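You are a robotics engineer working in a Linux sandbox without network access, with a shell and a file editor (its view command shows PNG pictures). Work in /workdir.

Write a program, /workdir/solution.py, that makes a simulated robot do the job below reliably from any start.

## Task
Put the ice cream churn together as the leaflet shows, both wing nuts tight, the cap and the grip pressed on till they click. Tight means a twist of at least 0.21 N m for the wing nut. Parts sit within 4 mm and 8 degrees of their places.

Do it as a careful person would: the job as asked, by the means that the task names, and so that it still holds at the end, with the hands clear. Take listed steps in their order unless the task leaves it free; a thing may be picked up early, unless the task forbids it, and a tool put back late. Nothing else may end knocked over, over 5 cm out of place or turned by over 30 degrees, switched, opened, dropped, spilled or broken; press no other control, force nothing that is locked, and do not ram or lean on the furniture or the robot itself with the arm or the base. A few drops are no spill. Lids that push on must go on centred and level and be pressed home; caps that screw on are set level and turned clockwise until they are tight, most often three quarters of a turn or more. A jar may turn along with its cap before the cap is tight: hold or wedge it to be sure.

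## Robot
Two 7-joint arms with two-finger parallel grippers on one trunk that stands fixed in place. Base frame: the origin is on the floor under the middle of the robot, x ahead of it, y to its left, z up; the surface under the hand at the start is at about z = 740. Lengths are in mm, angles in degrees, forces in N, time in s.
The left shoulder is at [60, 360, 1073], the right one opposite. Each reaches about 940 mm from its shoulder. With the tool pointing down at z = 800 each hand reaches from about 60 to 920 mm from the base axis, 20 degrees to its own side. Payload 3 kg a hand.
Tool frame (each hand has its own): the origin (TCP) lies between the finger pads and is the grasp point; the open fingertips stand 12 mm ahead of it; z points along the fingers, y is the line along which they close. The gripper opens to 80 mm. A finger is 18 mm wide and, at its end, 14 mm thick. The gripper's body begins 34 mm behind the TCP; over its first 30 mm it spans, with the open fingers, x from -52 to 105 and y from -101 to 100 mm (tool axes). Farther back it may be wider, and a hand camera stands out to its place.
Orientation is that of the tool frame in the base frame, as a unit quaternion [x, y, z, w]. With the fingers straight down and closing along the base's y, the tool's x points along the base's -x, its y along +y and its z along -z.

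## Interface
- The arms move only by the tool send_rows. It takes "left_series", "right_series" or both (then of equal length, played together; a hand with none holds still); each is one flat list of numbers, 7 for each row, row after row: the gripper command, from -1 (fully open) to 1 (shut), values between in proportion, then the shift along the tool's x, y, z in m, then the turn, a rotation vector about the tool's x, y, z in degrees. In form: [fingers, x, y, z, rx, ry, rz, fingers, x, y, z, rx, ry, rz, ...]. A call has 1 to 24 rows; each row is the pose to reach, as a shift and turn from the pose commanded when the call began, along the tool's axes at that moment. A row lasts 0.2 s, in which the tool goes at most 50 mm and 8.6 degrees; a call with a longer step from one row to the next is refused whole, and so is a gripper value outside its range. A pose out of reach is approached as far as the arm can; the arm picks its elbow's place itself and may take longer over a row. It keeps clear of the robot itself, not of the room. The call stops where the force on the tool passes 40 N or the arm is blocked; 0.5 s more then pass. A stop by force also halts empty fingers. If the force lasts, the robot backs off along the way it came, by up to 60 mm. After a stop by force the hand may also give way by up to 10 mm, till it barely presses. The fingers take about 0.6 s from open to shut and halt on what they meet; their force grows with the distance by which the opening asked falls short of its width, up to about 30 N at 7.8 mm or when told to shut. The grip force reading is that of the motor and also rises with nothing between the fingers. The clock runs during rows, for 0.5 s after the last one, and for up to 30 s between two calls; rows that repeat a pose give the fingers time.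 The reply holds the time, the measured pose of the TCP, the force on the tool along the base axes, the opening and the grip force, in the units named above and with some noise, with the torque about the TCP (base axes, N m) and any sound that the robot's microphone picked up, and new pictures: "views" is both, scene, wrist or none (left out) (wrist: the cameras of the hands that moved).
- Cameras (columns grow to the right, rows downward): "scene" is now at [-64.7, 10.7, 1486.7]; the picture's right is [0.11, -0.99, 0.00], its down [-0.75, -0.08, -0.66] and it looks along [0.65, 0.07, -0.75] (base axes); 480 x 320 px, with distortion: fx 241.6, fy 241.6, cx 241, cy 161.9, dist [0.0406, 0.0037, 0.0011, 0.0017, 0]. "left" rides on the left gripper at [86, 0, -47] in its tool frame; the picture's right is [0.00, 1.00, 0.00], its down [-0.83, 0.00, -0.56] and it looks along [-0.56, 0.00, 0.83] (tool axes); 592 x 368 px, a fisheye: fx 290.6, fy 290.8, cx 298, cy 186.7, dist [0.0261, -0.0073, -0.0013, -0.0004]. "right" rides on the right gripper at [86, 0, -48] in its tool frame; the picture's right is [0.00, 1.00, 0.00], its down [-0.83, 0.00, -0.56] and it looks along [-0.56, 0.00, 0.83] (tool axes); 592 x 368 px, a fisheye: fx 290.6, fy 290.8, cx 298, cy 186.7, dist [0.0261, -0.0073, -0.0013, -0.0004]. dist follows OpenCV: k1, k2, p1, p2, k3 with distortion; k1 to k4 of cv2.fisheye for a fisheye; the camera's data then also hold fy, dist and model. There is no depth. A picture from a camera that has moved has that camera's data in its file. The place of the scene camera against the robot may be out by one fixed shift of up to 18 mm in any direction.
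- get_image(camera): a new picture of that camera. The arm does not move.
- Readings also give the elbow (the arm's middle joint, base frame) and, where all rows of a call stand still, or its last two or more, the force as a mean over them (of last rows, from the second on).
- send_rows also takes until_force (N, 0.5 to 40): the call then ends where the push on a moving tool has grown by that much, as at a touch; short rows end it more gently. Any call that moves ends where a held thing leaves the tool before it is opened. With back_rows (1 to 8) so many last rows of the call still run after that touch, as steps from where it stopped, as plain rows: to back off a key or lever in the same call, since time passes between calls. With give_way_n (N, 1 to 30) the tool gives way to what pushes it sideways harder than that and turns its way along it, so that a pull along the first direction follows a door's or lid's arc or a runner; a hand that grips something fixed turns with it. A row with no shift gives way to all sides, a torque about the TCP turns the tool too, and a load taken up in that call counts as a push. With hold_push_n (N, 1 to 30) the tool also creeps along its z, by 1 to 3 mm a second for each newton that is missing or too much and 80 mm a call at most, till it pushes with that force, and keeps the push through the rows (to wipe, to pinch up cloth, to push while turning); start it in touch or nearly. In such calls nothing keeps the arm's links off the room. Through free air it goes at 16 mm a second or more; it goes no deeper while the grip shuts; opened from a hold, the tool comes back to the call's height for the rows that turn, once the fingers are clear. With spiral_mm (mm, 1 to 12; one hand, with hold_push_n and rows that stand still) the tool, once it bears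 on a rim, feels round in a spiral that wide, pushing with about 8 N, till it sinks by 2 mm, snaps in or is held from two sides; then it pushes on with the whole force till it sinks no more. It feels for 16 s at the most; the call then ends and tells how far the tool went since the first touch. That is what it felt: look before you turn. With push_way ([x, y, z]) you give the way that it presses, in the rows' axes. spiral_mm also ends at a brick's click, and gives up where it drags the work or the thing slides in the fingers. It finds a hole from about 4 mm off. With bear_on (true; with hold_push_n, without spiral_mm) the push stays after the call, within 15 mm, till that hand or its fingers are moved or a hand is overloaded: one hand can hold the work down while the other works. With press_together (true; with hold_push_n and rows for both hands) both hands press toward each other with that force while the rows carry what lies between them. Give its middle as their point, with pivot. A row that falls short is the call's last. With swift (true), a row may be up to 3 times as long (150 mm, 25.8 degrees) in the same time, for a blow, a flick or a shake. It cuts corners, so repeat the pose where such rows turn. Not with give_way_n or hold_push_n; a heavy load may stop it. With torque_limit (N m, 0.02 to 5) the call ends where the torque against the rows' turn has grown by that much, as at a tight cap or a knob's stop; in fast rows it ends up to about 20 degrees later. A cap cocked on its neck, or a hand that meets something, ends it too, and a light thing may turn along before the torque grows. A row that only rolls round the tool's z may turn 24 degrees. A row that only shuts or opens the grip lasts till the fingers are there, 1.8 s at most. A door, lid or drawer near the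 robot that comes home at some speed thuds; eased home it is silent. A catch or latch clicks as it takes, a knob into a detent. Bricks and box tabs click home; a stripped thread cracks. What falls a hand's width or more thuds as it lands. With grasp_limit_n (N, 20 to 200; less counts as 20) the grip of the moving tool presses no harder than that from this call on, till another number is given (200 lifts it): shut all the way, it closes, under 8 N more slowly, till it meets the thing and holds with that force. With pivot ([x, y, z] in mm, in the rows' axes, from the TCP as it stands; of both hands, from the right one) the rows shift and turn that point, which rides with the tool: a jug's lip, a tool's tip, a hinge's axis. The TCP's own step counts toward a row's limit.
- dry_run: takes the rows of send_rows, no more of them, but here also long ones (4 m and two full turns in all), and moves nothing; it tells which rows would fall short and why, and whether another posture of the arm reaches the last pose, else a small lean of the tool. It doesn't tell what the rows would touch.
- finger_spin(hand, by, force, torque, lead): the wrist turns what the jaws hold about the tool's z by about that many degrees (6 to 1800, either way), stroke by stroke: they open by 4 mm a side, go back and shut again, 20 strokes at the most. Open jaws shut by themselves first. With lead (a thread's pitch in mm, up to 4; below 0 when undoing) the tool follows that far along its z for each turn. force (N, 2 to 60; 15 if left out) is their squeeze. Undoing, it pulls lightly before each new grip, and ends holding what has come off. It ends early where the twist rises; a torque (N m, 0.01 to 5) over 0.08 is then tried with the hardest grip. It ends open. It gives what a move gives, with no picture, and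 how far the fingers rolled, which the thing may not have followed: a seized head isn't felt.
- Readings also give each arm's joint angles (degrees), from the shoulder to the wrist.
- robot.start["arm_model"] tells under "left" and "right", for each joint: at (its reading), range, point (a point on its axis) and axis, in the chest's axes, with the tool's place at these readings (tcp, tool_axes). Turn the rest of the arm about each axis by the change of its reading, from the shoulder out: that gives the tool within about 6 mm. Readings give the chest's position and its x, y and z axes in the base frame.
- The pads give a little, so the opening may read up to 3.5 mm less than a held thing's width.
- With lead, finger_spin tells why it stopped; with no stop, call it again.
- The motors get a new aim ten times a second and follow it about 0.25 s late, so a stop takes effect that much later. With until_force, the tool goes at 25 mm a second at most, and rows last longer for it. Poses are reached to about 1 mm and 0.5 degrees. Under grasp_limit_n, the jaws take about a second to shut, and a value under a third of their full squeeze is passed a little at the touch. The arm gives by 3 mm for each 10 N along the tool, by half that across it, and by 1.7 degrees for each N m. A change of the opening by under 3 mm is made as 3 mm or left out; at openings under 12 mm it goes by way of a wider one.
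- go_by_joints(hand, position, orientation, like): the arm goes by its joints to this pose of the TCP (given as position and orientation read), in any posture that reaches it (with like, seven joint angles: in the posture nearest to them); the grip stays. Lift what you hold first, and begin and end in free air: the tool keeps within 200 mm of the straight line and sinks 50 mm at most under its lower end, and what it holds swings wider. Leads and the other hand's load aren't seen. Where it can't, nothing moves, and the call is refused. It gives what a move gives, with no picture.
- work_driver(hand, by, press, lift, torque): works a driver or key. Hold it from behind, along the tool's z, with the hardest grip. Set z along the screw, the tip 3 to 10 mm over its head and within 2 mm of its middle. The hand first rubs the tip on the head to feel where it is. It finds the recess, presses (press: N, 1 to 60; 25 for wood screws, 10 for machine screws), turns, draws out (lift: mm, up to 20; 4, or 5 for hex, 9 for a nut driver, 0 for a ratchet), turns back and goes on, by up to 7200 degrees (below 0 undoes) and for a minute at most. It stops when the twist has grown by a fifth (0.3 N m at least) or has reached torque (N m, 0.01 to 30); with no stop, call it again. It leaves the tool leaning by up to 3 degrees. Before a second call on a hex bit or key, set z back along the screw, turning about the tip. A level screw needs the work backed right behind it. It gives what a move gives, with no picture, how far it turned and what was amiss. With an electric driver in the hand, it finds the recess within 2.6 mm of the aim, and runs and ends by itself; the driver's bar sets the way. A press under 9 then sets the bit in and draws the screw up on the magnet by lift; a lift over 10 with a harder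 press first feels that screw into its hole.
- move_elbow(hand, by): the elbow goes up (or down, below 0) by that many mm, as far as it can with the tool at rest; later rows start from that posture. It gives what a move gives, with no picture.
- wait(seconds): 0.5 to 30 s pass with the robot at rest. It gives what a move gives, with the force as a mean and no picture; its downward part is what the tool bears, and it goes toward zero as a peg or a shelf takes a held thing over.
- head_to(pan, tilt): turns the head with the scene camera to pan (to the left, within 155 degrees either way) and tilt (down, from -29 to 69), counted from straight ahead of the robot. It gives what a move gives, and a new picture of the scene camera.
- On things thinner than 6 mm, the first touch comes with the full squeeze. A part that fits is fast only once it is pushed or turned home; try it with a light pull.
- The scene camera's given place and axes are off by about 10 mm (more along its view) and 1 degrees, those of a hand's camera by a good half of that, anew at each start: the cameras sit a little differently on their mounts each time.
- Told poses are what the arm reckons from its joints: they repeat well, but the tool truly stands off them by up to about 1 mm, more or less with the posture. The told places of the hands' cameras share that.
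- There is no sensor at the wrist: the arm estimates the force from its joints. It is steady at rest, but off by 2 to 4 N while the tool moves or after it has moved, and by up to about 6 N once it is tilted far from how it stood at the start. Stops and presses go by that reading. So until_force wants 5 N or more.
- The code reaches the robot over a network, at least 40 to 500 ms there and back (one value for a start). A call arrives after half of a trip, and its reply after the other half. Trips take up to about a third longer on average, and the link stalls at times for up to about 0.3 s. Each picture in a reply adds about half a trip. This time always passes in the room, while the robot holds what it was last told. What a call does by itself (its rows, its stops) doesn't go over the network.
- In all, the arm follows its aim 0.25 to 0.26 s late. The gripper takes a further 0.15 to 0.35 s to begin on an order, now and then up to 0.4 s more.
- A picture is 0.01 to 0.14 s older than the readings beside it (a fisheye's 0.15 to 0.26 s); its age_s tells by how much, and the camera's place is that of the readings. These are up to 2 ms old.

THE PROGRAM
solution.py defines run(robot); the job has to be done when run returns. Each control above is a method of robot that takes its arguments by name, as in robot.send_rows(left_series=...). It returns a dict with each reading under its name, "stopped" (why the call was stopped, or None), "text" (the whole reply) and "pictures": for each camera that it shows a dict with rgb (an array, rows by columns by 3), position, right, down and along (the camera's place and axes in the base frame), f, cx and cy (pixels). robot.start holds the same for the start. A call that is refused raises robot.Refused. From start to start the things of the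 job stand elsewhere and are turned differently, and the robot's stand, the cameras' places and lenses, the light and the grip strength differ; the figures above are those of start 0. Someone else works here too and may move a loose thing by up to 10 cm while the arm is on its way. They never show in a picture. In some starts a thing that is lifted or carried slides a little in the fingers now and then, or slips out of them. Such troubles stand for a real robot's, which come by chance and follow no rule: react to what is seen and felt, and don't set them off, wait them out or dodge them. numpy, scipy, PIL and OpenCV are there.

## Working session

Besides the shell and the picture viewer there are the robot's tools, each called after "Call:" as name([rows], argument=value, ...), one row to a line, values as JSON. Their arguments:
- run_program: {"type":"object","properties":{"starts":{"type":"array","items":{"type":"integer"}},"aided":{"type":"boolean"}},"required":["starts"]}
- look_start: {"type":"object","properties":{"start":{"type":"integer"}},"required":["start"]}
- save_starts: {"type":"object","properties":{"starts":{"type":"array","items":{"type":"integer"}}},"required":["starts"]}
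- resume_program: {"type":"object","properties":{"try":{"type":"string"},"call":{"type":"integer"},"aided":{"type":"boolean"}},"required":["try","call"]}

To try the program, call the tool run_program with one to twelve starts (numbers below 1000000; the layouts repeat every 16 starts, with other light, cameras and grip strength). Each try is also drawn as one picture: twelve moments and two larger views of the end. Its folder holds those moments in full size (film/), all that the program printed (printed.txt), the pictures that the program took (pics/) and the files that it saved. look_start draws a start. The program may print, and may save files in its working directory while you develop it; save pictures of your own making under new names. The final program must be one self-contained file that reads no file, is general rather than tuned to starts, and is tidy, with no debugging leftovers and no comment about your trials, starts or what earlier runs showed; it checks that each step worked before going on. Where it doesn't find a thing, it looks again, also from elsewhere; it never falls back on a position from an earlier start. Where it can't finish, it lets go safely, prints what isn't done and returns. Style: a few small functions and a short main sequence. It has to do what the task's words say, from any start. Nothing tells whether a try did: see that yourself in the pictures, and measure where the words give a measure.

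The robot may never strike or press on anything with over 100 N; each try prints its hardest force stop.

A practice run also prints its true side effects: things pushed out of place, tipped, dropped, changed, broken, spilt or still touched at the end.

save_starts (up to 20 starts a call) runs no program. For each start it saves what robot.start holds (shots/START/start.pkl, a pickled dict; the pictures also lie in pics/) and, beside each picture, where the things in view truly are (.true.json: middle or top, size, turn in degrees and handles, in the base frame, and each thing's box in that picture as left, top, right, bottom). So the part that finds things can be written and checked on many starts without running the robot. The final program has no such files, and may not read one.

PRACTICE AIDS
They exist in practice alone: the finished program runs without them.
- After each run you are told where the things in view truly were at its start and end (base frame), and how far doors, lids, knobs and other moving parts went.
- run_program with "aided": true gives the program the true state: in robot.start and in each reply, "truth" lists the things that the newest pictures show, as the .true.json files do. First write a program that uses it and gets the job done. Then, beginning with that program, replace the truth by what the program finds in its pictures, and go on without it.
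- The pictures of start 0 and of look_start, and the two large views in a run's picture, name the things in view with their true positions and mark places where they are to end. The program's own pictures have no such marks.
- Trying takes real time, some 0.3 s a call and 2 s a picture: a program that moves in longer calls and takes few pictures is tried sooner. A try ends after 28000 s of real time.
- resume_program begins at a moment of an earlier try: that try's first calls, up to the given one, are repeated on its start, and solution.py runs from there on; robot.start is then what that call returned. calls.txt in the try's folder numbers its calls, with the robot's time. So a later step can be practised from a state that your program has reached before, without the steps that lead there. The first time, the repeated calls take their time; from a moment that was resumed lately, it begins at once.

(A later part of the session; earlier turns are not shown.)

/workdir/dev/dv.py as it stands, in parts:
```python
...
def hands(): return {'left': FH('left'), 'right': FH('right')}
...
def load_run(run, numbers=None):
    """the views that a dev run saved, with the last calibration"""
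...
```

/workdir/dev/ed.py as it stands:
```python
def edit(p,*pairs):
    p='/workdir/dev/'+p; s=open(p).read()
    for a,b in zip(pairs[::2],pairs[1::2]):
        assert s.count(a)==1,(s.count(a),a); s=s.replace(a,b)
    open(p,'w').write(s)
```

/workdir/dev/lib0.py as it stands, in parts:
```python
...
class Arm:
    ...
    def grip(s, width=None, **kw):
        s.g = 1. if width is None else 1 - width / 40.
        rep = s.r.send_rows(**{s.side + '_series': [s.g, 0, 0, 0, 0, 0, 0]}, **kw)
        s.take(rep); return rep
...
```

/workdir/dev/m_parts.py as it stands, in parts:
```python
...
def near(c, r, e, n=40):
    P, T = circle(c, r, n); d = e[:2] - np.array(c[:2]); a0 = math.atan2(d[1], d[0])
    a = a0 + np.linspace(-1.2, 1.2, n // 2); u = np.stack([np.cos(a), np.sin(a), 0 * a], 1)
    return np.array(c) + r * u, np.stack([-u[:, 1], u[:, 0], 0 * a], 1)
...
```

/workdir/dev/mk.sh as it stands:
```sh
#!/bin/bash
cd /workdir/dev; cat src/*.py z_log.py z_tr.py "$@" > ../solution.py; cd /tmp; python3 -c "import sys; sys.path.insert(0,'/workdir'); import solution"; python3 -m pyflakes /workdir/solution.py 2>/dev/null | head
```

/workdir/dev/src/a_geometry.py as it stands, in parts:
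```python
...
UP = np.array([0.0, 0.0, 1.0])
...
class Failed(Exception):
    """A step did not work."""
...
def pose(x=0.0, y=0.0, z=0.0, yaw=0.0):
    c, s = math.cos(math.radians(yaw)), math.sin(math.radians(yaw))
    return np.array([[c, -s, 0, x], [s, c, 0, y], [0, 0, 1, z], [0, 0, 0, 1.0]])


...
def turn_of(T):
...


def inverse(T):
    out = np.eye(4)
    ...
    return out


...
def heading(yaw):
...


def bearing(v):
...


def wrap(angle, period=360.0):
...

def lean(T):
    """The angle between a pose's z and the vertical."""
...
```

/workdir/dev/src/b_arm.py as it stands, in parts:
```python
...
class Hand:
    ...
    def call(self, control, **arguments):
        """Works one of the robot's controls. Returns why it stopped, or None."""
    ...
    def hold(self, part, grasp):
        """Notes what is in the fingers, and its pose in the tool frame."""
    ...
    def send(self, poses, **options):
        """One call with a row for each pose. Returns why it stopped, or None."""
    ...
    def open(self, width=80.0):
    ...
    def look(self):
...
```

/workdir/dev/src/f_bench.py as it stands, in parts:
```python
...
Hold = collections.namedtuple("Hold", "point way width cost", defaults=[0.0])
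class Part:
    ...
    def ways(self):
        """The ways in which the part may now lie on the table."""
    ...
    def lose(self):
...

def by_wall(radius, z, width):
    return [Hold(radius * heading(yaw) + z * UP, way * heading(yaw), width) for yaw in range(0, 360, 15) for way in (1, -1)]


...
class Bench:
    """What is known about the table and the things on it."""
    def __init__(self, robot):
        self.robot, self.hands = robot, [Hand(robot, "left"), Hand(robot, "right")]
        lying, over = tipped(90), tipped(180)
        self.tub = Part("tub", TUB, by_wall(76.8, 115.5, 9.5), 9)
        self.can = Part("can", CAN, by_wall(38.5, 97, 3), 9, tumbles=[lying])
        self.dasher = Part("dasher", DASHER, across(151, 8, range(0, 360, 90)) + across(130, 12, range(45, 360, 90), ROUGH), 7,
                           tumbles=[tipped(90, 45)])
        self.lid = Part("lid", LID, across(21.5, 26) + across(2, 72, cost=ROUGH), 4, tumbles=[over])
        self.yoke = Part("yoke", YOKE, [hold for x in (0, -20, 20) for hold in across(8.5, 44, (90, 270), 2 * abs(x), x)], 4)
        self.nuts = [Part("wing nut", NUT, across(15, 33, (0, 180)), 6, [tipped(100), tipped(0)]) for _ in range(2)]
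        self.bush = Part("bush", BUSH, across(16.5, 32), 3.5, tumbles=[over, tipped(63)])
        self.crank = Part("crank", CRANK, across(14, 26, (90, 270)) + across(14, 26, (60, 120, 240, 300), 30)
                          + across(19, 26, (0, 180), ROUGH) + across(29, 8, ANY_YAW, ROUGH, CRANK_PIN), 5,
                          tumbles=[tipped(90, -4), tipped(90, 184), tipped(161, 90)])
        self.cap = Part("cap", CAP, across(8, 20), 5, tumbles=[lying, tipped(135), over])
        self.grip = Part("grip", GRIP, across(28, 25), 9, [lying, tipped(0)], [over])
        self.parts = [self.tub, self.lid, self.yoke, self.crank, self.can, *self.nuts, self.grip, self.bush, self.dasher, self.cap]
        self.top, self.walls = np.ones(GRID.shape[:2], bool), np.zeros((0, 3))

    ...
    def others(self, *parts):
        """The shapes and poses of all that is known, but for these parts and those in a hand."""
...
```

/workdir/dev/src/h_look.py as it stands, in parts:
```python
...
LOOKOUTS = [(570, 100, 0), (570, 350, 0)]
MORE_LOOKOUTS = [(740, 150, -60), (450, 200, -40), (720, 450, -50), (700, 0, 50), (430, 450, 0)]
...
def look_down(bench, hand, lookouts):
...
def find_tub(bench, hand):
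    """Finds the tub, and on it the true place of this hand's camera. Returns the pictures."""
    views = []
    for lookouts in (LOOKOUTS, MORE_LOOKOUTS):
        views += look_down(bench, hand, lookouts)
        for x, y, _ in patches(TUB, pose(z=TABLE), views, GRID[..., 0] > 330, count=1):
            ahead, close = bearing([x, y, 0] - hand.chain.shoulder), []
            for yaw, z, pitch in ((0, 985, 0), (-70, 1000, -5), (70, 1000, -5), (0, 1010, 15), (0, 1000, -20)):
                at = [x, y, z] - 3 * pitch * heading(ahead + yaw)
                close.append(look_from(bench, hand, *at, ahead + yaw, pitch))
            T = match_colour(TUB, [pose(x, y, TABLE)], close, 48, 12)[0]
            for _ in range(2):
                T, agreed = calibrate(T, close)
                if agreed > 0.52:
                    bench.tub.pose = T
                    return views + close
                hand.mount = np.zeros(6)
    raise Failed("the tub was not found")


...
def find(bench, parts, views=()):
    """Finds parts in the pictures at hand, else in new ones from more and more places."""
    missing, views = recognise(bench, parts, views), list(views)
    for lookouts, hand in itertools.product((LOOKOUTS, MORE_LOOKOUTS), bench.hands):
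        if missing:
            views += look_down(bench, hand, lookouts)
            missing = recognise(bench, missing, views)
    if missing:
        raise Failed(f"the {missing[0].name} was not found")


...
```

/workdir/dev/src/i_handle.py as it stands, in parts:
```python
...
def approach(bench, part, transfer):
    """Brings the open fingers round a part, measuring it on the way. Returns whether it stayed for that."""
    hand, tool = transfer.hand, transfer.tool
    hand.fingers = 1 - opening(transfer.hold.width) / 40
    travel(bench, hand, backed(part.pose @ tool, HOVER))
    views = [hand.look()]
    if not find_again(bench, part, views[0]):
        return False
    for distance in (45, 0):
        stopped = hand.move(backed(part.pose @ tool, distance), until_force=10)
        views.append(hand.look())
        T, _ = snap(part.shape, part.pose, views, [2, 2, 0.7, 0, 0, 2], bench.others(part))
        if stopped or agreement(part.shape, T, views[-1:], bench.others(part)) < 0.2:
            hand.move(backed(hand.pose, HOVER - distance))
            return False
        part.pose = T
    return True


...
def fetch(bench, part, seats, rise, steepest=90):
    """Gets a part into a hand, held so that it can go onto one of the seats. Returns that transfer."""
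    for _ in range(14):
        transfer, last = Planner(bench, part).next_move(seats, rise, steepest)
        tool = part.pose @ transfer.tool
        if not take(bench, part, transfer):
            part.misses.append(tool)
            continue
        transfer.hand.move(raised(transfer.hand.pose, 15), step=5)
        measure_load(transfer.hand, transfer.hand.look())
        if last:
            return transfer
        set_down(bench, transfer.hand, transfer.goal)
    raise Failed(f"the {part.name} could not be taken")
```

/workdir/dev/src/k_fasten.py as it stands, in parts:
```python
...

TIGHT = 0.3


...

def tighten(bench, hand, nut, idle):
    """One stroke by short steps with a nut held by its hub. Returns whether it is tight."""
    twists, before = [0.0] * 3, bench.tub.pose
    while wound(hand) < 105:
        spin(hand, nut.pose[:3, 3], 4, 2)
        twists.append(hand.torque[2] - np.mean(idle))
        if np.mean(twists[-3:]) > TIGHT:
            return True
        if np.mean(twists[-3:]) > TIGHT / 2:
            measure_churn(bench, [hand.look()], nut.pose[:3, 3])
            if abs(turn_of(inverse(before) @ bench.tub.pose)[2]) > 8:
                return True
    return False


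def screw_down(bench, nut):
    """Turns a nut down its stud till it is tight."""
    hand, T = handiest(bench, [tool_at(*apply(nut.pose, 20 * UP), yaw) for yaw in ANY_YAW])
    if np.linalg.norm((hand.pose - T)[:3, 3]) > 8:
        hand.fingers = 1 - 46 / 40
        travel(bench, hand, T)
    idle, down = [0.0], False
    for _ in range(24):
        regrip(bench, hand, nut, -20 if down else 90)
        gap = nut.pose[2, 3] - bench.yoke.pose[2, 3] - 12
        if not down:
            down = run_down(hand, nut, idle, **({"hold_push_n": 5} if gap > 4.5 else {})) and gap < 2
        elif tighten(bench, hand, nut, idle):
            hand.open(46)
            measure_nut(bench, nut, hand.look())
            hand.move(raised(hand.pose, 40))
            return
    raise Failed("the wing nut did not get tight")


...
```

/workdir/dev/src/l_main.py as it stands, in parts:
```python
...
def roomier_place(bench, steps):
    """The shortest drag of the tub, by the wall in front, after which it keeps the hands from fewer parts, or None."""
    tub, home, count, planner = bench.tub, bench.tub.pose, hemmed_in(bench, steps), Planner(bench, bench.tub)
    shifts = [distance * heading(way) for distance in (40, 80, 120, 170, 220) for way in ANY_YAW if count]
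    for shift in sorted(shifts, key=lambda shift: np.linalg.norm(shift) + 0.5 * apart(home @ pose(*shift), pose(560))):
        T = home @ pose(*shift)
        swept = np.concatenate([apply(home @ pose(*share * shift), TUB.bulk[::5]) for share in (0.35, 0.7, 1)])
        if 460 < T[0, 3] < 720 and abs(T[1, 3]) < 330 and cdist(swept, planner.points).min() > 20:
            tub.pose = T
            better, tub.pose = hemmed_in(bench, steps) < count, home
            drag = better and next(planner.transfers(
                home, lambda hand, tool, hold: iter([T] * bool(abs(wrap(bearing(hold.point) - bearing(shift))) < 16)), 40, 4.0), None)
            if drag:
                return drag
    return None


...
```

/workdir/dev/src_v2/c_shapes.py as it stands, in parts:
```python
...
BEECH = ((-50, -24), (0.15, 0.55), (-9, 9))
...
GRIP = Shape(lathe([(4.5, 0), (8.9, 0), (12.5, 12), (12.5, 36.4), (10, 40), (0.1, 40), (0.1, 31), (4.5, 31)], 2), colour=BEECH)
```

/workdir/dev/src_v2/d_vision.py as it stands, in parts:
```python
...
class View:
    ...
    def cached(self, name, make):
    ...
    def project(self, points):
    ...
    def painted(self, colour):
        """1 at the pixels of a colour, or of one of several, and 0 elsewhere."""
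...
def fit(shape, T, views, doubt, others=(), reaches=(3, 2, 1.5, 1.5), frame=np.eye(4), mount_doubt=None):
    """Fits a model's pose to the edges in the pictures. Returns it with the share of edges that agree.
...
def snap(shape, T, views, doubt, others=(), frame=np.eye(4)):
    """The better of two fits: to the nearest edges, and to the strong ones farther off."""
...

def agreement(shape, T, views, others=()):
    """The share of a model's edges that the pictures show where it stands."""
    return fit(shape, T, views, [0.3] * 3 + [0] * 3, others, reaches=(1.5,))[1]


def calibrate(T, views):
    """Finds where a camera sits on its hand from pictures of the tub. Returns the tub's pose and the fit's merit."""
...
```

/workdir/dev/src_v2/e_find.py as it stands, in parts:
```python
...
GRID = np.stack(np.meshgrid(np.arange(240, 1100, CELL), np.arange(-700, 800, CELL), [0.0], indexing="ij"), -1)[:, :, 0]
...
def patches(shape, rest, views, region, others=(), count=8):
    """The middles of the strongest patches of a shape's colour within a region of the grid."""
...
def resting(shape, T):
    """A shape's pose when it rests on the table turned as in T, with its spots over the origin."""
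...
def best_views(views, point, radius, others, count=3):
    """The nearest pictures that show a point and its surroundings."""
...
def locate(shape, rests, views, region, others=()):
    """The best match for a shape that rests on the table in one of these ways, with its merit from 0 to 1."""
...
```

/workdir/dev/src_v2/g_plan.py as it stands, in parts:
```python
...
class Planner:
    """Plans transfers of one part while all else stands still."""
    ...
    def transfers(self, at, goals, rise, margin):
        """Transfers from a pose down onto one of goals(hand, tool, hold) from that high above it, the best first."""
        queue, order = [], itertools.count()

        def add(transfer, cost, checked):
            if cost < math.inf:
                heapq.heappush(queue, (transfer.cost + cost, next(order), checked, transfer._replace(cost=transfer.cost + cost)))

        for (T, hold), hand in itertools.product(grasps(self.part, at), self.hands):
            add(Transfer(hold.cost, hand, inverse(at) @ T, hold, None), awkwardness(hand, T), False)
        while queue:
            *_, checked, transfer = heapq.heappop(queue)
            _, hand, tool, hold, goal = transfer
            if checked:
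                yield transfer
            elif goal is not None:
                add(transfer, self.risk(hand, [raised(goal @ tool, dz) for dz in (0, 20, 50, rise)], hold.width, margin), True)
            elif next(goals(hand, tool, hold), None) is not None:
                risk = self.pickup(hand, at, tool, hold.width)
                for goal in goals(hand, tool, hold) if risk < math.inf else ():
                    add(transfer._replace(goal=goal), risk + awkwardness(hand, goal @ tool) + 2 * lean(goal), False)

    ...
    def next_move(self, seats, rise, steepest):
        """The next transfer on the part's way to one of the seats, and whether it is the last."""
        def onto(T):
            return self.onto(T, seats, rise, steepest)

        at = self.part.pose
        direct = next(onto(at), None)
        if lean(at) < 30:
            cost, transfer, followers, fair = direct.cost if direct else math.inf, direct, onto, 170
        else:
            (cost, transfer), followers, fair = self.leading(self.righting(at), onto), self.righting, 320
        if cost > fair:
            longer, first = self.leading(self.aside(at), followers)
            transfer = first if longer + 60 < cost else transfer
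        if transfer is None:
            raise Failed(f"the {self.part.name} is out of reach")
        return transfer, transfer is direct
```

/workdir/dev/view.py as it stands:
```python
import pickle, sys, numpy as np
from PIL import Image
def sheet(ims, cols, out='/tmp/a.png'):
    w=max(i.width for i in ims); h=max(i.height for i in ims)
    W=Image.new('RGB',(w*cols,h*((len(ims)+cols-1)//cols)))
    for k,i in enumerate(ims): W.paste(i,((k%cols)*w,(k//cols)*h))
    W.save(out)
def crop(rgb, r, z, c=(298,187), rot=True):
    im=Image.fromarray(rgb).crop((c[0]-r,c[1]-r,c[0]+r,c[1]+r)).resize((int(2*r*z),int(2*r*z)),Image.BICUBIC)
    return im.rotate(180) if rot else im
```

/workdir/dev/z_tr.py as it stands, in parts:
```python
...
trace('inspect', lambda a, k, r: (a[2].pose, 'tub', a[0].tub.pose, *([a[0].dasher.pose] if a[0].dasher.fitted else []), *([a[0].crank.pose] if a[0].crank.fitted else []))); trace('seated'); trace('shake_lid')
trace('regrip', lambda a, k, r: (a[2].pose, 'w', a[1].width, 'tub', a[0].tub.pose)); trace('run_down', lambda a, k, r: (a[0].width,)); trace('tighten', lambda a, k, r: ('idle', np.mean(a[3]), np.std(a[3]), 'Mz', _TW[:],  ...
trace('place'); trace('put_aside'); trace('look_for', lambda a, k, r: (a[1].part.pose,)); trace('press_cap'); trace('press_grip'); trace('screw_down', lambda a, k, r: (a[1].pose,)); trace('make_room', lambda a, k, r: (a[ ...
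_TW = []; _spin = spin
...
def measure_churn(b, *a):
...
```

View /tmp/a.png

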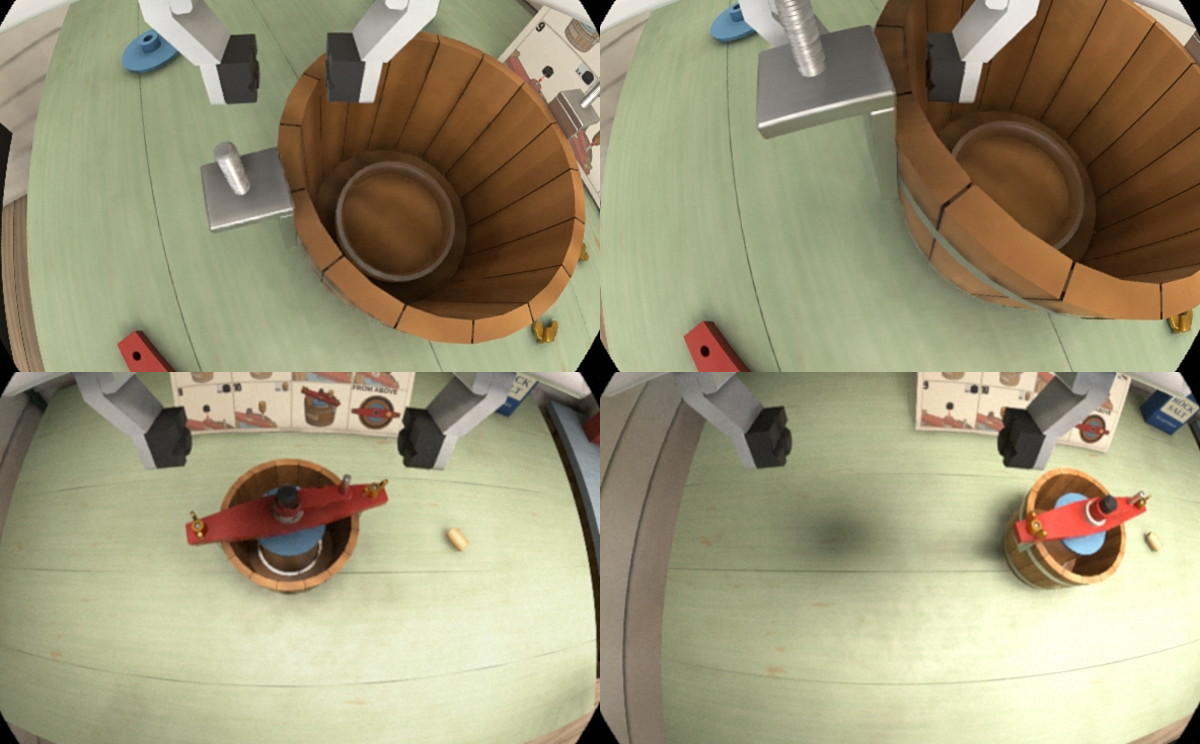

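```bash
cd /workdir/dev; cat src/e_find.py; cat dv.py
```

```text
# ---------------------------------------------------------------- finding things on the table

CELL = 4.0
GRID = np.stack(np.meshgrid(np.arange(240, 1100, CELL), np.arange(-700, 800, CELL), [0.0], indexing="ij"), -1)[:, :, 0]
BARE = ((-180, 180), (0, 0.075), (-9, 9))


def coverage(views, colour, z, others=()):
    """For each cell of a level, how many pictures show the colour there and how many show the cell."""
    painted, shown = np.zeros(GRID.shape[:2]), np.zeros(GRID.shape[:2])
    for view in views:
        pixels = view.project(GRID + z * UP)
        seen = pick(view.uncovered(others), pixels)
        painted += seen * pick(view.painted(colour), pixels)
        shown += seen
    return painted, shown


def patches(shape, rest, views, region, others=(), count=8):
    """The middles of the strongest patches of a shape's colour within a region of the grid."""
    spots = apply(rest, shape.spots)
    z, size = spots[:, 2].mean(), spots[:, :2].std(0).mean()
    painted, shown = coverage(views, shape.colour, z, others)
    inner, outer = (cv2.GaussianBlur(painted / (shown + 0.5), (0, 0), k * size / CELL) for k in (1, 2.5))
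    heat = (inner - 1.2 * outer) * region
    found, least = [], max(0.12 * heat.max(), 0.015)
    while len(found) < count and heat.max() > least:
        found.append(GRID.reshape(-1, 3)[heat.argmax()] + z * UP)
        heat[np.linalg.norm(GRID[..., :2] - found[-1][:2], axis=2) < 3 * size + 8] = 0
    return found


def resting(shape, T):
    """A shape's pose when it rests on the table turned as in T, with its spots over the origin."""
    x, y, _ = apply(T, shape.spots.mean(0))
    return pose(-x, -y, TABLE - (shape.points @ T[2, :3]).min() - T[2, 3]) @ T


def best_views(views, point, radius, others, count=3):
    """The nearest pictures that show a point and its surroundings."""
    def distance(view):
        shown = pick(view.uncovered(others), view.project(point + np.array([(x, y, 0) for x, y in disc(0.7 * radius)])))
        return np.linalg.norm(view.eye - point) + 1000 * max(0.9 - shown.mean(), 0)
    ranked = sorted(views, key=distance)[:count]
    return [view for view in ranked if distance(view) < 1.6 * distance(ranked[0])]


def colour_share(shape, T, views, others=()):
    """How much of the part has its colour, where it is in sight, and how much of it is in sight."""
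    pixels = [view.project(apply(T, shape.spots)) for view in views]
    seen = np.array([pick(view.uncovered(others), p) for view, p in zip(views, pixels)])
    painted = np.array([pick(view.painted(shape.colour), p) for view, p in zip(views, pixels)])
    return float((seen * painted).sum() / (seen.sum() + 1)), float(seen.mean())


def rest_fit(shape, T, views, others):
    """Fits a part that rests on the table. Returns a merit from 0 to 1 with its pose."""
    T, agreed = snap(shape, T, views, [4, 4, 0.3, 0, 0, 5], others)
    share, shown = colour_share(shape, T, views, others)
    return math.sqrt(agreed * share * min(1, shown / 0.5)), T


def locate(shape, rests, views, region, others=()):
    """The best match for a shape that rests on the table in one of these ways, with its merit from 0 to 1."""
    best, rests = (0.0, None), [resting(shape, rest) for rest in rests]
    for point in patches(shape, rests[0], views, region, others):
        near = best_views(views, point, shape.radius, others)
        for rest in rests:
            turns = np.arange(0, 360 if abs(rest[2, 2]) < 0.99 else shape.period or 1, np.clip(400 / shape.radius, 4, 12))
            poses = [pose(*point[:2], 0, yaw) @ rest for yaw in turns]
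            poses = match_colour(shape, poses, near, 6 + shape.radius / 3)[:10]
            fits = [fit(shape, T, near, [3, 3, 0.3, 0, 0, 5], others, (4, 3, 2)) for T in match_edges(shape, poses, near, 4, others)[:3]]
            T, agreed = max(fits, key=lambda item: item[1])
            if agreed > 0.15:
                best = max(best, rest_fit(shape, T, near, others), key=lambda item: item[0])
        if best[0] > 0.7:
            break
    return best


def label_shown(tub, views):
    """Above 0 if the pictures show the pale label on the tub's -y side, below 0 if they show oak there."""
    angles, score = np.array([-52, -46, -40, -18, -9, 0, 9, 18, 40, 46, 52]), 0.0
    wall = apply(tub, [[77 * heading(a - 90) + z * UP for z in (50, 60, 70)] for a in angles])
    for view in views:
        facing = -tub[:3, 1] @ (view.eye - wall[5, 1]) / np.linalg.norm(view.eye - wall[5, 1])
        if facing > 0.1 and view.shows(view.project(wall)).all():
            red = pick(view.tint()[0].real, view.project(wall)).mean(1)
            score += facing ** 2 * np.clip(np.median(red[abs(angles) > 30]) - np.median(red[3:8]) - 0.08, -0.08, 0.08)
    return score


def table_top(views, tub):
    """The cells of the table that nothing big stands on, the tub aside."""
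    painted, shown = coverage(views, BARE, TABLE)
    bare = (painted > 0.25 * np.maximum(shown, 1)) | (np.linalg.norm(GRID[..., :2] - tub[:2, 3], axis=2) < 120)
    bare = cv2.morphologyEx(bare.astype(np.uint8), cv2.MORPH_OPEN, np.ones((3, 3)))
    outline = max(cv2.findContours(bare, cv2.RETR_EXTERNAL, cv2.CHAIN_APPROX_NONE)[0], key=cv2.contourArea)
    top = cv2.fillPoly(np.zeros_like(bare), [outline], 1)
    return cv2.morphologyEx(top, cv2.MORPH_CLOSE, cv2.getStructuringElement(cv2.MORPH_ELLIPSE, (25, 25))) > 0


import pickle, time, glob, sys, os, json
from PIL import Image
from view import sheet
for f in sorted(glob.glob('/workdir/dev/src/[a-y]_*.py')): exec(compile(open(f).read(), f, 'exec'))
np.set_printoptions(precision=2, suppress=True, linewidth=200)
class FH:
    def __init__(s, side): s.side = side; s.mount = np.zeros(6); s.load = None; s.table_tint = None
def mkview(d, H):
    h = H[d['side']]; h.pose = d['pose']; h.width = d['width']; h.load = None
    v = View(d['pic'], h)
    if h.table_tint is None:
        t = v.tint()[0][v.open_mask() > 0]; h.table_tint = complex(np.median(t.real), np.median(t.imag))
    return v
def hands(): return {'left': FH('left'), 'right': FH('right')}
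NAMES = {'churn tub': 'tub', 'cream can': 'can', 'churn dasher': 'dasher', 'can lid': 'lid', 'churn yoke': 'yoke', 'bearing bush': 'bush', 'churn crank': 'crank', 'wing nut': 'nut', 'shaft cap': 'cap', 'crank grip': 'grip'}
def shape_of(n): return globals()[n.upper()]
def true_pose(t):
    n = NAMES[t['name']]; S = shape_of(n)
    R = pose(yaw=t['yaw']) @ (turn([0, -t['tilt'], 0]) if n == 'grip' else turn([t['tilt'], 0, 0]))
    return pose(*(np.array(t['centre']) - R[:3, :3] @ S.middle + (0.5 * UP if n in ('can', 'cap', 'grip') else 0))) @ R
def truth_of(s):
    tr = {}
    for f in glob.glob(f'/workdir/shots/{s}/pics/*.true.json'):
        j = json.load(open(f))
        for t in (j if isinstance(j, list) else j['things']):
            if t['name'] in NAMES: tr[(t['name'], tuple(t['centre']))] = t
    return list(tr.values())
def overlay(v, items, z=400, pad=10, others=(), box=None):
    uv = np.concatenate([v.edges(S, T, others)[1] for S, T in items] + [np.zeros((0, 2))])
    if box is None:
        if not len(uv): return Image.new('RGB', (z, z))
        lo = np.maximum(uv.min(0) - pad, 0).astype(int); hi = np.minimum(uv.max(0) + pad, [592, 368]).astype(int)
    else: lo, hi = np.array(box[:2]), np.array(box[2:])
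    im = v.rgb[lo[1]:hi[1], lo[0]:hi[0]]; k = z / max(im.shape[:2])
    im = cv2.resize(im, None, fx=k, fy=k, interpolation=cv2.INTER_CUBIC)
    for p in (uv - lo + 0.5) * k - 0.5: cv2.circle(im, (int(p[0] * 16), int(p[1] * 16)), 16, (255, 0, 255), -1, cv2.LINE_AA, 4)
    return Image.fromarray(im).rotate(180)
def load8(s, run='008', mounts=True):
    o = pickle.load(open(f'/workdir/runs/{run}_start{s}/over.pkl', 'rb')); H = hands()
    over = [mkview(d, H) for d in o['over']]; cal = [mkview(d, H) for d in o['cal']]
    if mounts:
        for k, m in pickle.load(open('/workdir/dev/mounts.pkl', 'rb'))[s].items(): H[k].mount = m
    return o, H, over, cal
def close13():
    c = pickle.load(open('/workdir/runs/004_start13/close.pkl', 'rb')); st = pickle.load(open('/workdir/shots/13/start.pkl', 'rb'))
    H = hands(); H['right'].mount = np.array([-0.72, -1.13, -5.48, 0.02, -0.18, -0.31])
    if os.path.exists('/workdir/dev/m13.npy'): H['left'].mount = np.load('/workdir/dev/m13.npy')
    def told(p):
        T = np.eye(4); T[:3, :3] = np.array([p['right'], p['down'], p['along']]).T; T[:3, 3] = p['position']; return T
    cam = {}
    for s in H:
        T = np.eye(4); T[:3, :3] = Rotation.from_quat(st[s + '_orientation']).as_matrix(); T[:3, 3] = st[s + '_position']
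        cam[s] = inverse(T) @ told(st['pictures'][s]); mkview(dict(side=s, pic=st['pictures'][s], pose=T, width=80), H)
    V = {}
    for k, ps in c.items():
        side = 'left' if k in ('dasher', 'dasher_b', 'lid', 'bush', 'nut') else 'right'
        V[k] = [mkview(dict(side=side, pic=p, pose=told(p) @ inverse(cam[side]), width=80), H) for p in ps]
    V['dasher'] += V.pop('dasher_b'); V['bush'] = V['bush'][:1]
    P = {}
    for t in truth_of(13):
        if NAMES[t['name']] != 'nut' or t['centre'][0] > 700: P[NAMES[t['name']]] = true_pose(t)
    return H, V, P
class FakeRobot:
    def __init__(s, start): s.start = pickle.load(open(f'/workdir/shots/{start}/start.pkl', 'rb'))
def true_bench(s):
    b = Bench(FakeRobot(s)); nuts = list(b.nuts)
    tr = truth_of(s)
    if s < 12:
        o, H, over, cal = load8(s); tr = o['truth']
    for t in tr:
        n = NAMES.get(t['name'])
        if n is None: continue
        p = nuts.pop(0) if n == 'nut' else getattr(b, n); p.pose = true_pose(t)
        if n == 'grip': p.pose = p.pose @ pose(yaw=90 if (p.pose @ pose(yaw=90))[2, 1] > 0 else -90)
    if s < 12: b.map_table(over + cal)
    return b
class LP: pass
def load_run(run, numbers=None):
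    """the views that a dev run saved, with the last calibration"""
    fs = sorted(glob.glob(f'/workdir/runs/{run}/v*.pkl')); H = hands(); V = {}
    last = pickle.load(open(fs[-1], 'rb'))['state']; b = Bench(FakeRobot(0))
    for h, m, t in zip(H.values(), last['mount'], last['tint']): h.mount, h.table_tint = m, t
    for f in fs:
        k = int(f[-7:-4])
        if numbers is not None and k not in numbers: continue
        d = pickle.load(open(f, 'rb')); d['pic']['rgb'] = cv2.imdecode(d['pic']['rgb'], 1); v = mkview(d, H)
        v.d = d; v.poses = [p for p, _ in d['state']['parts']]
        if d['load'] is not None: v.load = [(b.parts[d['load']].shape, v.poses[d['load']])]
        V[k] = v
    return V, H, b
```

```bash
cd /workdir/dev; cat > t_x.py <<'E'
from dv import *
V,H,b=load_run('034_start42',{166,167})
c=pickle.load(open('/workdir/runs/034_start42/cp_cap10.pkl','rb'))
for p,T in zip(b.parts,V[166].poses): p.pose=T
b.grip.lose(); views=[V[166],V[167]]; oth=b.others(b.grip)
rests=[resting(GRIP,r) for r in b.grip.ways()]
for p in patches(GRIP,rests[0],views,c['top'],oth):
    reg=np.linalg.norm(GRID[...,:2]-p[:2],axis=2)<10
    m,T=locate(GRIP,b.grip.ways(),views,reg,oth); print(p,round(m,2),None if T is None else (T[:3,3],lean(T)), [v.number if hasattr(v,'number') else '' for v in best_views(views,p,20,oth)])
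print(locate(GRIP,b.grip.ways(),views,c['top'],oth))
im=[]
for v in views:
    a=v.rgb.copy(); a[v.painted(BEECH)>0]=(255,0,255); im.append(Image.fromarray(a).rotate(180))
    px=v.project(np.array([[642,-176,752.]]))[0].astype(int); print(v.cached('colours',v.colours)[px[1]-1:px[1]+2,px[0]].round(2))
im.append(Image.fromarray((c['top']*255).astype(np.uint8)[::-1,::-1]).convert('RGB'))
sheet(im,2)
E
python3 t_x.py
```

```text
[ 636.   -168.    752.85] 0.46 (array([ 653.81, -156.39,  752.28]), 89.99999998161641) ['', '']
[ 784.   -568.    752.85] 0.33 (array([ 782.48, -589.33,  780.12]), 180.0) ['']
[ 856.   -576.    752.85] 0.43 (array([ 888.4 , -582.33,  752.56]), 90.0000000020073) ['']
[ 984.   -572.    752.85] 0.55 (array([ 984.67, -586.59,  752.41]), 90.00000000018672) ['']
(0.5575610296934141, array([[   0.08,   -0.  ,   -1.  , 1005.95],
       [  -1.  ,   -0.  ,   -0.08, -581.74],
       [   0.  ,    1.  ,   -0.  ,  752.47],
       [   0.  ,    0.  ,    0.  ,    1.  ]]))
[[-29.38   0.13   0.01]
 [-25.28   0.1    0.04]
 [-20.65   0.08   0.06]]
[[-25.23   0.07  -0.02]
 [ -0.57   0.04   0.01]
 [ 42.34   0.04   0.04]]
```

View /tmp/a.png

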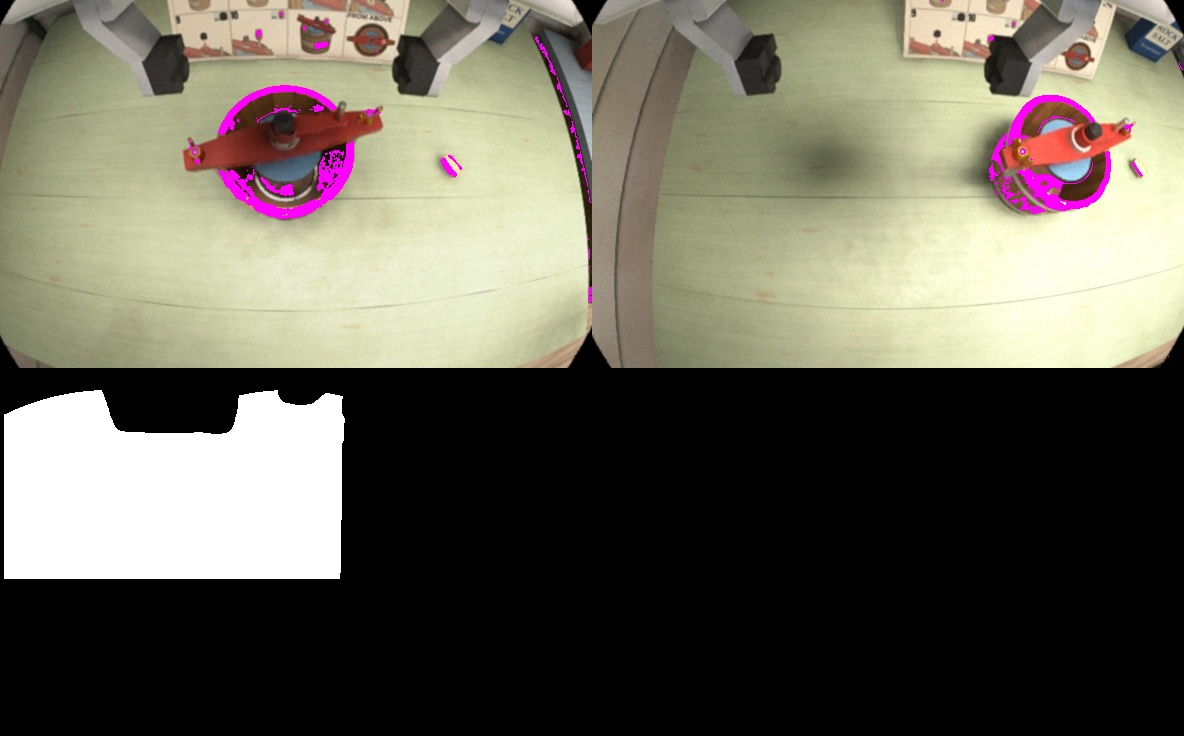

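```bash
cd /workdir/runs; grep -h "tighten" 02[2-5]_start*/log.txt 034*/log.txt | sed 's/.*-> //; s/tub.*//' | cut -c1-130 | tail -45; cat 034_start42/printed.txt | head; grep -c . 034_start42/calls.txt; grep -n "left the tool" 034_start*/log.txt | cut -c1-120
```

```text
True idle -0.06 0.09 Mz [9, 15, 14, 1, 0, 9, 29, 40, 45, 76] 13.00 
True idle -0.03 0.05 Mz [2, 21, 30, 36, 35, 43, 54] 12.70 
True idle -0.03 0.08 Mz [-9, -6, -3, 0, -4, -10, -8, -5, -6, -15, 4, -1, -8, 0, -3, 9, 20, 20, 41] 12.20 
True idle -0.01 0.06 Mz [-1, 26, 27, 34, 46] 12.70 
True idle -0.04 0.10 Mz [8, 7, 5, 18, 22, 24, 38] 12.80 
True idle 0.01 0.08 Mz [4, 15, 22, 27, 14, 33, 47] 12.50 
True idle -0.04 0.07 Mz [1, 18, 33, 34] 12.70 
True idle -0.07 0.06 Mz [-4, 12, 33, 38] 12.70 
True idle -0.02 0.07 Mz [-2, 8, 8, 30, 30, 24, 33] 12.70 
True idle -0.04 0.06 Mz [1, 10, 20, 24, 19, 29, 27, 29] 12.70 
True idle 0.02 0.08 Mz [-1, 5, 11, 8, 22, 26, 24, 39, 55] 13.20 
True idle 0.05 0.08 Mz [23, 44, 45] 12.40 
True idle -0.05 0.09 Mz [23, 32, 16, 20, 43] 12.60 
True idle -0.08 0.08 Mz [-14, 2, 1, 10, 25, 13, 36] 12.50 
True idle 0.23 0.12 Mz [26, 38, 35, 47, 56, 69] 12.20 
True idle 0.18 0.09 Mz [30, 50, 59, 68] 12.50 
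True idle -0.04 0.07 Mz [2, -5, 2, 5, 2, 13, 20, 27, 38] 12.50 
True idle -0.04 0.06 Mz [-8, 7, 14, 19, 27, 32] 12.50 
True idle -0.00 0.06 Mz [14, 16, 20, 20, 32, 36, 45] 12.90 
True idle -0.02 0.08 Mz [4, 23, 14, 19, 35, 47] 12.80 
True idle -0.06 0.08 Mz [3, 24, 35, 29] 12.70 
True idle -0.14 0.10 Mz [-25, 13, 28, 35] 12.20 
Stopped: the grip is out of reach. Not done: grip
621
034_start35/log.txt:15:159 #54 v21    > send_rows in row 10 (left hand): the held thing left the tool  F [0.7 0.2 1.6] z
034_start39/log.txt:26:181 #70 v27    > send_rows in row 4 (left hand): the held thing left the tool  F [-0.2  2.7  0.6]
034_start39/log.txt:106:554 #221 v77    > send_rows in row 3 (right hand): the held thing left the tool  F [ 0.7 -1.  -3
034_start39/log.txt:116:611 #243 v85    > send_rows in row 1 (right hand): the held thing left the tool  F [-0.7 -2.7 -2
034_start42/log.txt:278:1183 #606 v162    > send_rows in row 22 (right hand): the held thing left the tool  F [ 1.  -0.1
```

```bash
cd /workdir/dev; cat > e21.py <<'E'
def run(robot):
    b = Bench(robot); h = b.hands[0]
    for n in (1, 4, 10):
        m = []
        for _ in range(14):
            h.send([h.pose] * n); m.append([h.torque[2], h.force[2]])
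        print(n, np.std(m, 0).round(3).tolist())
    m = []
    for _ in range(14):
        T = h.pose @ pose(yaw=2); h.send([T] * 6); m.append([h.torque[2], h.force[2]])
    print('turn+still', np.std(m, 0).round(3).tolist(), np.mean(m, 0).round(3).tolist())
    m = []
    for _ in range(14):
        h.call('wait', seconds=2); m.append([h.torque[2], h.force[2]])
    print('wait', np.std(m, 0).round(3).tolist())
    print(h.reply['text'][:900])
E
./mk.sh e21.py
```

```text
(no output)
```

Call:
run_program(starts=[0], aided=true)

```text
start 0: the program ran to its end; ended at 130 s after 70 calls; force stops 0; side effects: none; picture: runs/035_start0/film.png
truly, at the start (base frame, mm): churn tub middle [581.0, 138.0, 822.0], turned -175.0 degrees; cream can middle [766.0, 237.0, 792.0], turned 77.0 degrees; churn dasher middle [804.0, 447.0, 824.0], turned 100.0 degrees; can lid middle [521.0, 292.0, 752.0], turned -179.0 degrees; churn yoke middle [448.0, -64.0, 746.0], turned 175.0 degrees; bearing bush middle [465.0, 409.0, 750.0], turned -143.0 degrees; churn crank middle [624.0, -41.0, 759.0], turned 174.0 degrees; wing nut middle [777.0, 139.0, 746.0], turned -74.0 degrees; wing nut middle [475.0, -147.0, 746.0], turned 52.0 degrees; shaft cap middle [664.0, -198.0, 748.0], turned 162.0 degrees; crank grip middle [757.0, -4.0, 752.0], turned -120.0 degrees
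truly, at the end (base frame, mm): churn tub middle [581.0, 138.0, 822.0], turned -175.0 degrees; cream can middle [766.0, 237.0, 792.0], turned 77.0 degrees; churn dasher middle [804.0, 447.0, 824.0], turned 100.0 degrees; can lid middle [521.0, 292.0, 752.0], turned -179.0 degrees; churn yoke middle [448.0, -64.0, 746.0], turned 175.0 degrees; bearing bush middle [465.0, 409.0, 750.0], turned -143.0 degrees; churn crank middle [624.0, -41.0, 759.0], turned 174.0 degrees; wing nut middle [777.0, 139.0, 746.0], turned -74.0 degrees; wing nut middle [475.0, -147.0, 746.0], turned 52.0 degrees; shaft cap middle [664.0, -198.0, 748.0], turned 162.0 degrees; crank grip middle [757.0, -4.0, 752.0], turned -120.0 degrees
1 [0.007, 0.0]
4 [0.008, 0.038]
10 [0.006, 0.048]
turn+still [0.045, 0.865] [-0.027, 1.064]
wait [0.008, 0.07]
time_s: 130.2
left_position: [578.4, 271.6, 1121.5]
left_orientation: [0.24, 0.971, 0.0, 0.0]
left_contact_force: [-0.3, 2.2, 0.7]
left_mean force: [-0.31, 2.16, 0.76]
left_torque: [-0.25, 0.14, -0.1]
left_grip_width: 80.1
left_grip_force: 0.0
left_joint angles: [6.1, -5.7, 3.5, 117.7, 0.4, 68.0, -18.4]
left_elbow: [110.1, 350.1, 1395.9]
right_position: [586.5, -237.2, 1091.6]
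right_orientation: [0.001, 1.0, 0.0, 0.0]
right_contact_force: [0.1, 0.1, 0.1]
right_mean force: [0.09, 0.03, 0.09]
right_torque: [0.01, 0.0, 0.02]
right_grip_width: 80.1
right_grip_force: 0.1
right_joint angles: [8.2, -2.0, 4.9, 117.9, 0.2, 64.2, 13.0]
right_elbow: [129.0, -343.1, 1392.0]
chest position: [0.0, -0.1, 1072.9]
chest axes: [[1.0, 0.0, 0.0], [0.0, 1.0, 0.0], [0.0, 0.0, 1.0]]
head pan, tilt: [6.1, 48.9]
```

```bash
cd /workdir/dev; python3 - <<'E'
from ed import edit
edit('src/f_bench.py','''def by_wall(radius, z, width):
    return [Hold(radius * heading(yaw) + z * UP, way * heading(yaw), width) for yaw in range(0, 360, 15) for way in (1, -1)]''',
'''def by_wall(radius, z, width, yaws=range(0, 360, 15)):
    return [Hold(radius * heading(yaw) + z * UP, way * heading(yaw), width) for yaw in yaws for way in (1, -1)]''',
'by_wall(76.8, 115.5, 9.5), 9)','by_wall(76.8, 115.5, 9.5, [*range(30, 151, 15), *range(210, 331, 15)]), 9)')
edit('src/l_main.py','''            drag = better and next(planner.transfers(
                home, lambda hand, tool, hold: iter([T] * bool(abs(wrap(bearing(hold.point) - bearing(shift))) < 16)), 40, 4.0), None)''',
'''            drag = better and next(planner.transfers(home, lambda *grasp: iter([T]), 40, 4.0), None)''')
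edit('src/g_plan.py','+ 2 * lean(goal), False)','+ min(lean(goal), 30) ** 2 / 5, False)')
edit('src/k_fasten.py','TIGHT = 0.3\n','TIGHT = 0.33\n','''def tighten(bench, hand, nut, idle):
    """One stroke by short steps with a nut held by its hub. Returns whether it is tight."""
    twists, before = [0.0] * 3, bench.tub.pose
''','''def tighten(hand, nut, idle):
    """One stroke by short steps with a nut held by its hub. Returns whether it is tight."""
    twists = [0.0] * 9
''','''        if np.mean(twists[-3:]) > TIGHT:
            return True
        if np.mean(twists[-3:]) > TIGHT / 2:
            measure_churn(bench, [hand.look()], nut.pose[:3, 3])
            if abs(turn_of(inverse(before) @ bench.tub.pose)[2]) > 8:
                return True
''','''        if np.mean(twists[-3:]) > TIGHT or np.mean(twists[-9:]) > 0.8 * TIGHT:
            return True
''','elif tighten(bench, hand, nut, idle):','elif tighten(hand, nut, idle):')
edit('z_log.py',"('idle', np.mean(a[3]), np.std(a[3]), 'Mz', _TW[:], a[1].width, 'tub', a[0].tub.pose)","('idle', np.mean(a[2]), np.std(a[2]), 'Mz', _TW[:], a[0].width)") if False else None
edit('z_tr.py',"('idle', np.mean(a[3]), np.std(a[3]), 'Mz', _TW[:], a[1].width, 'tub', a[0].tub.pose)","('idle', np.mean(a[2]), np.std(a[2]), 'Mz', _TW[:], a[0].width)")
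E
python3 sv.py 400 3 034_39/grip:184 grip:185 grip:186 034_42/grip:156 grip:157 grip:158
```

```text
(no output)
```

View /tmp/a.png

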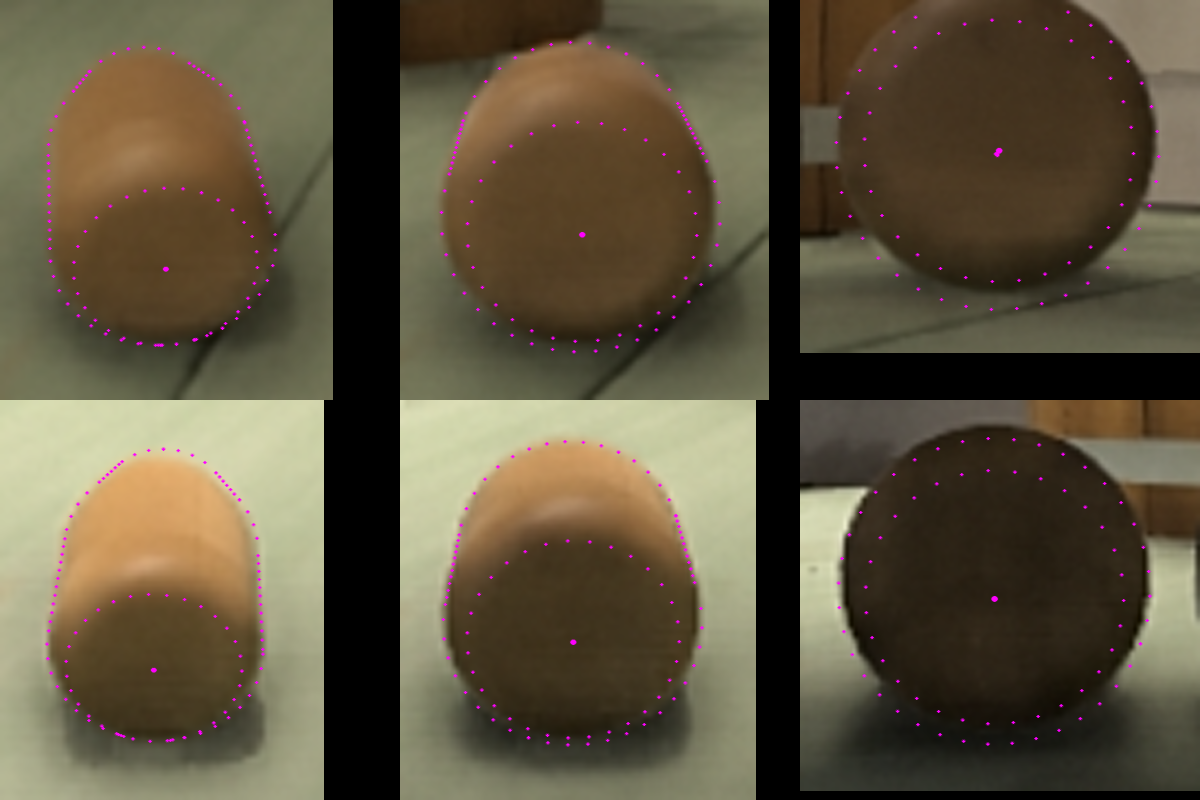

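```bash
cd /workdir/dev; grep -n "agreement(" src/*.py; python3 - <<'E'
from ed import edit
edit('src/i_handle.py','''        if stopped or agreement(part.shape, T, views[-1:], bench.others(part)) < 0.2:''',
'''        if stopped or snap(part.shape, T, views[-1:], [1.5, 1.5, 1.5, 0, 0, 2], bench.others(part))[1] < 0.22:''',
'''        transfer, last = Planner(bench, part).next_move(seats, rise, steepest)
''','''        transfer, last = Planner(bench, part).next_move(seats, rise, steepest)
''')
edit('src/d_vision.py','''def agreement(shape, T, views, others=()):
    """The share of a model's edges that the pictures show where it stands."""
    return fit(shape, T, views, [0.3] * 3 + [0] * 3, others, reaches=(1.5,))[1]


''','')
edit('src/h_look.py','''    for lookouts, hand in itertools.product((LOOKOUTS, MORE_LOOKOUTS), bench.hands):
        if missing:
            views += look_down(bench, hand, lookouts)
''','''    for lookouts in (LOOKOUTS, MORE_LOOKOUTS):
        if missing:
            views += [view for hand in bench.hands for view in look_down(bench, hand, lookouts)]
''')
edit('src/e_find.py','''        near = best_views(views, point, shape.radius, others)
        for rest in rests:
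''','''        near = best_views(views, point, shape.radius, others)
        for rest in rests if np.linalg.norm(near[0].eye - point) < 680 else ():
''')
E
sed -n '/^def find_again/,/^def approach/p' src/i_handle.py
```

```text
src/d_vision.py:219:def agreement(shape, T, views, others=()):
src/i_handle.py:35:        if stopped or agreement(part.shape, T, views[-1:], bench.others(part)) < 0.2:
def find_again(bench, part, view):
    """Measures a resting part in a close picture. Returns whether it is still where it was thought to be."""
    before, others = part.pose, bench.others(part)
    if apply(before, part.shape.points)[:, 2].min() > TABLE + 10:
        T, agreed = snap(part.shape, before, [view], [2, 2, 2, 2, 2, 4], others)
        merit = 1.5 * agreed
    else:
        merit, T = rest_fit(part.shape, before, [view], others)
    if merit < 0.75 or part.fell:
        around = np.linalg.norm(GRID[..., :2] - apply(before, part.shape.middle)[:2], axis=2) < 140
        merit, T = max((merit, T), locate(part.shape, part.ways(), [view], around & bench.top, others), key=lambda item: item[0] + 0.04 * (item[1] is T))
    if merit < FOUND:
        find(bench, [part], [view])
        return False
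    part.pose = part.shape.aligned(T, before)
    return alike(part.pose, before, 8, 8)


def approach(bench, part, transfer):
```

```bash
cd /workdir/dev; python3 - <<'E'
from ed import edit
edit('src/g_plan.py','''        if transfer is None:
            raise Failed(f"the {self.part.name} is out of reach")
''','','''on the part's way to one of the seats, and whether it is the last."""''','''on the part's way to one of the seats (or None), and whether it is the last."""''')
edit('src/i_handle.py','''        tool = part.pose @ transfer.tool
''','''        if transfer is None:
            part.lose()
            raise Failed(f"the {part.name} is out of reach")
        tool = part.pose @ transfer.tool
''')
E
./mk.sh; free -m
```

```text
               total        used        free      shared  buff/cache   available
Mem:            3984         395        3375          13         442        3589
Swap:              0           0           0
```

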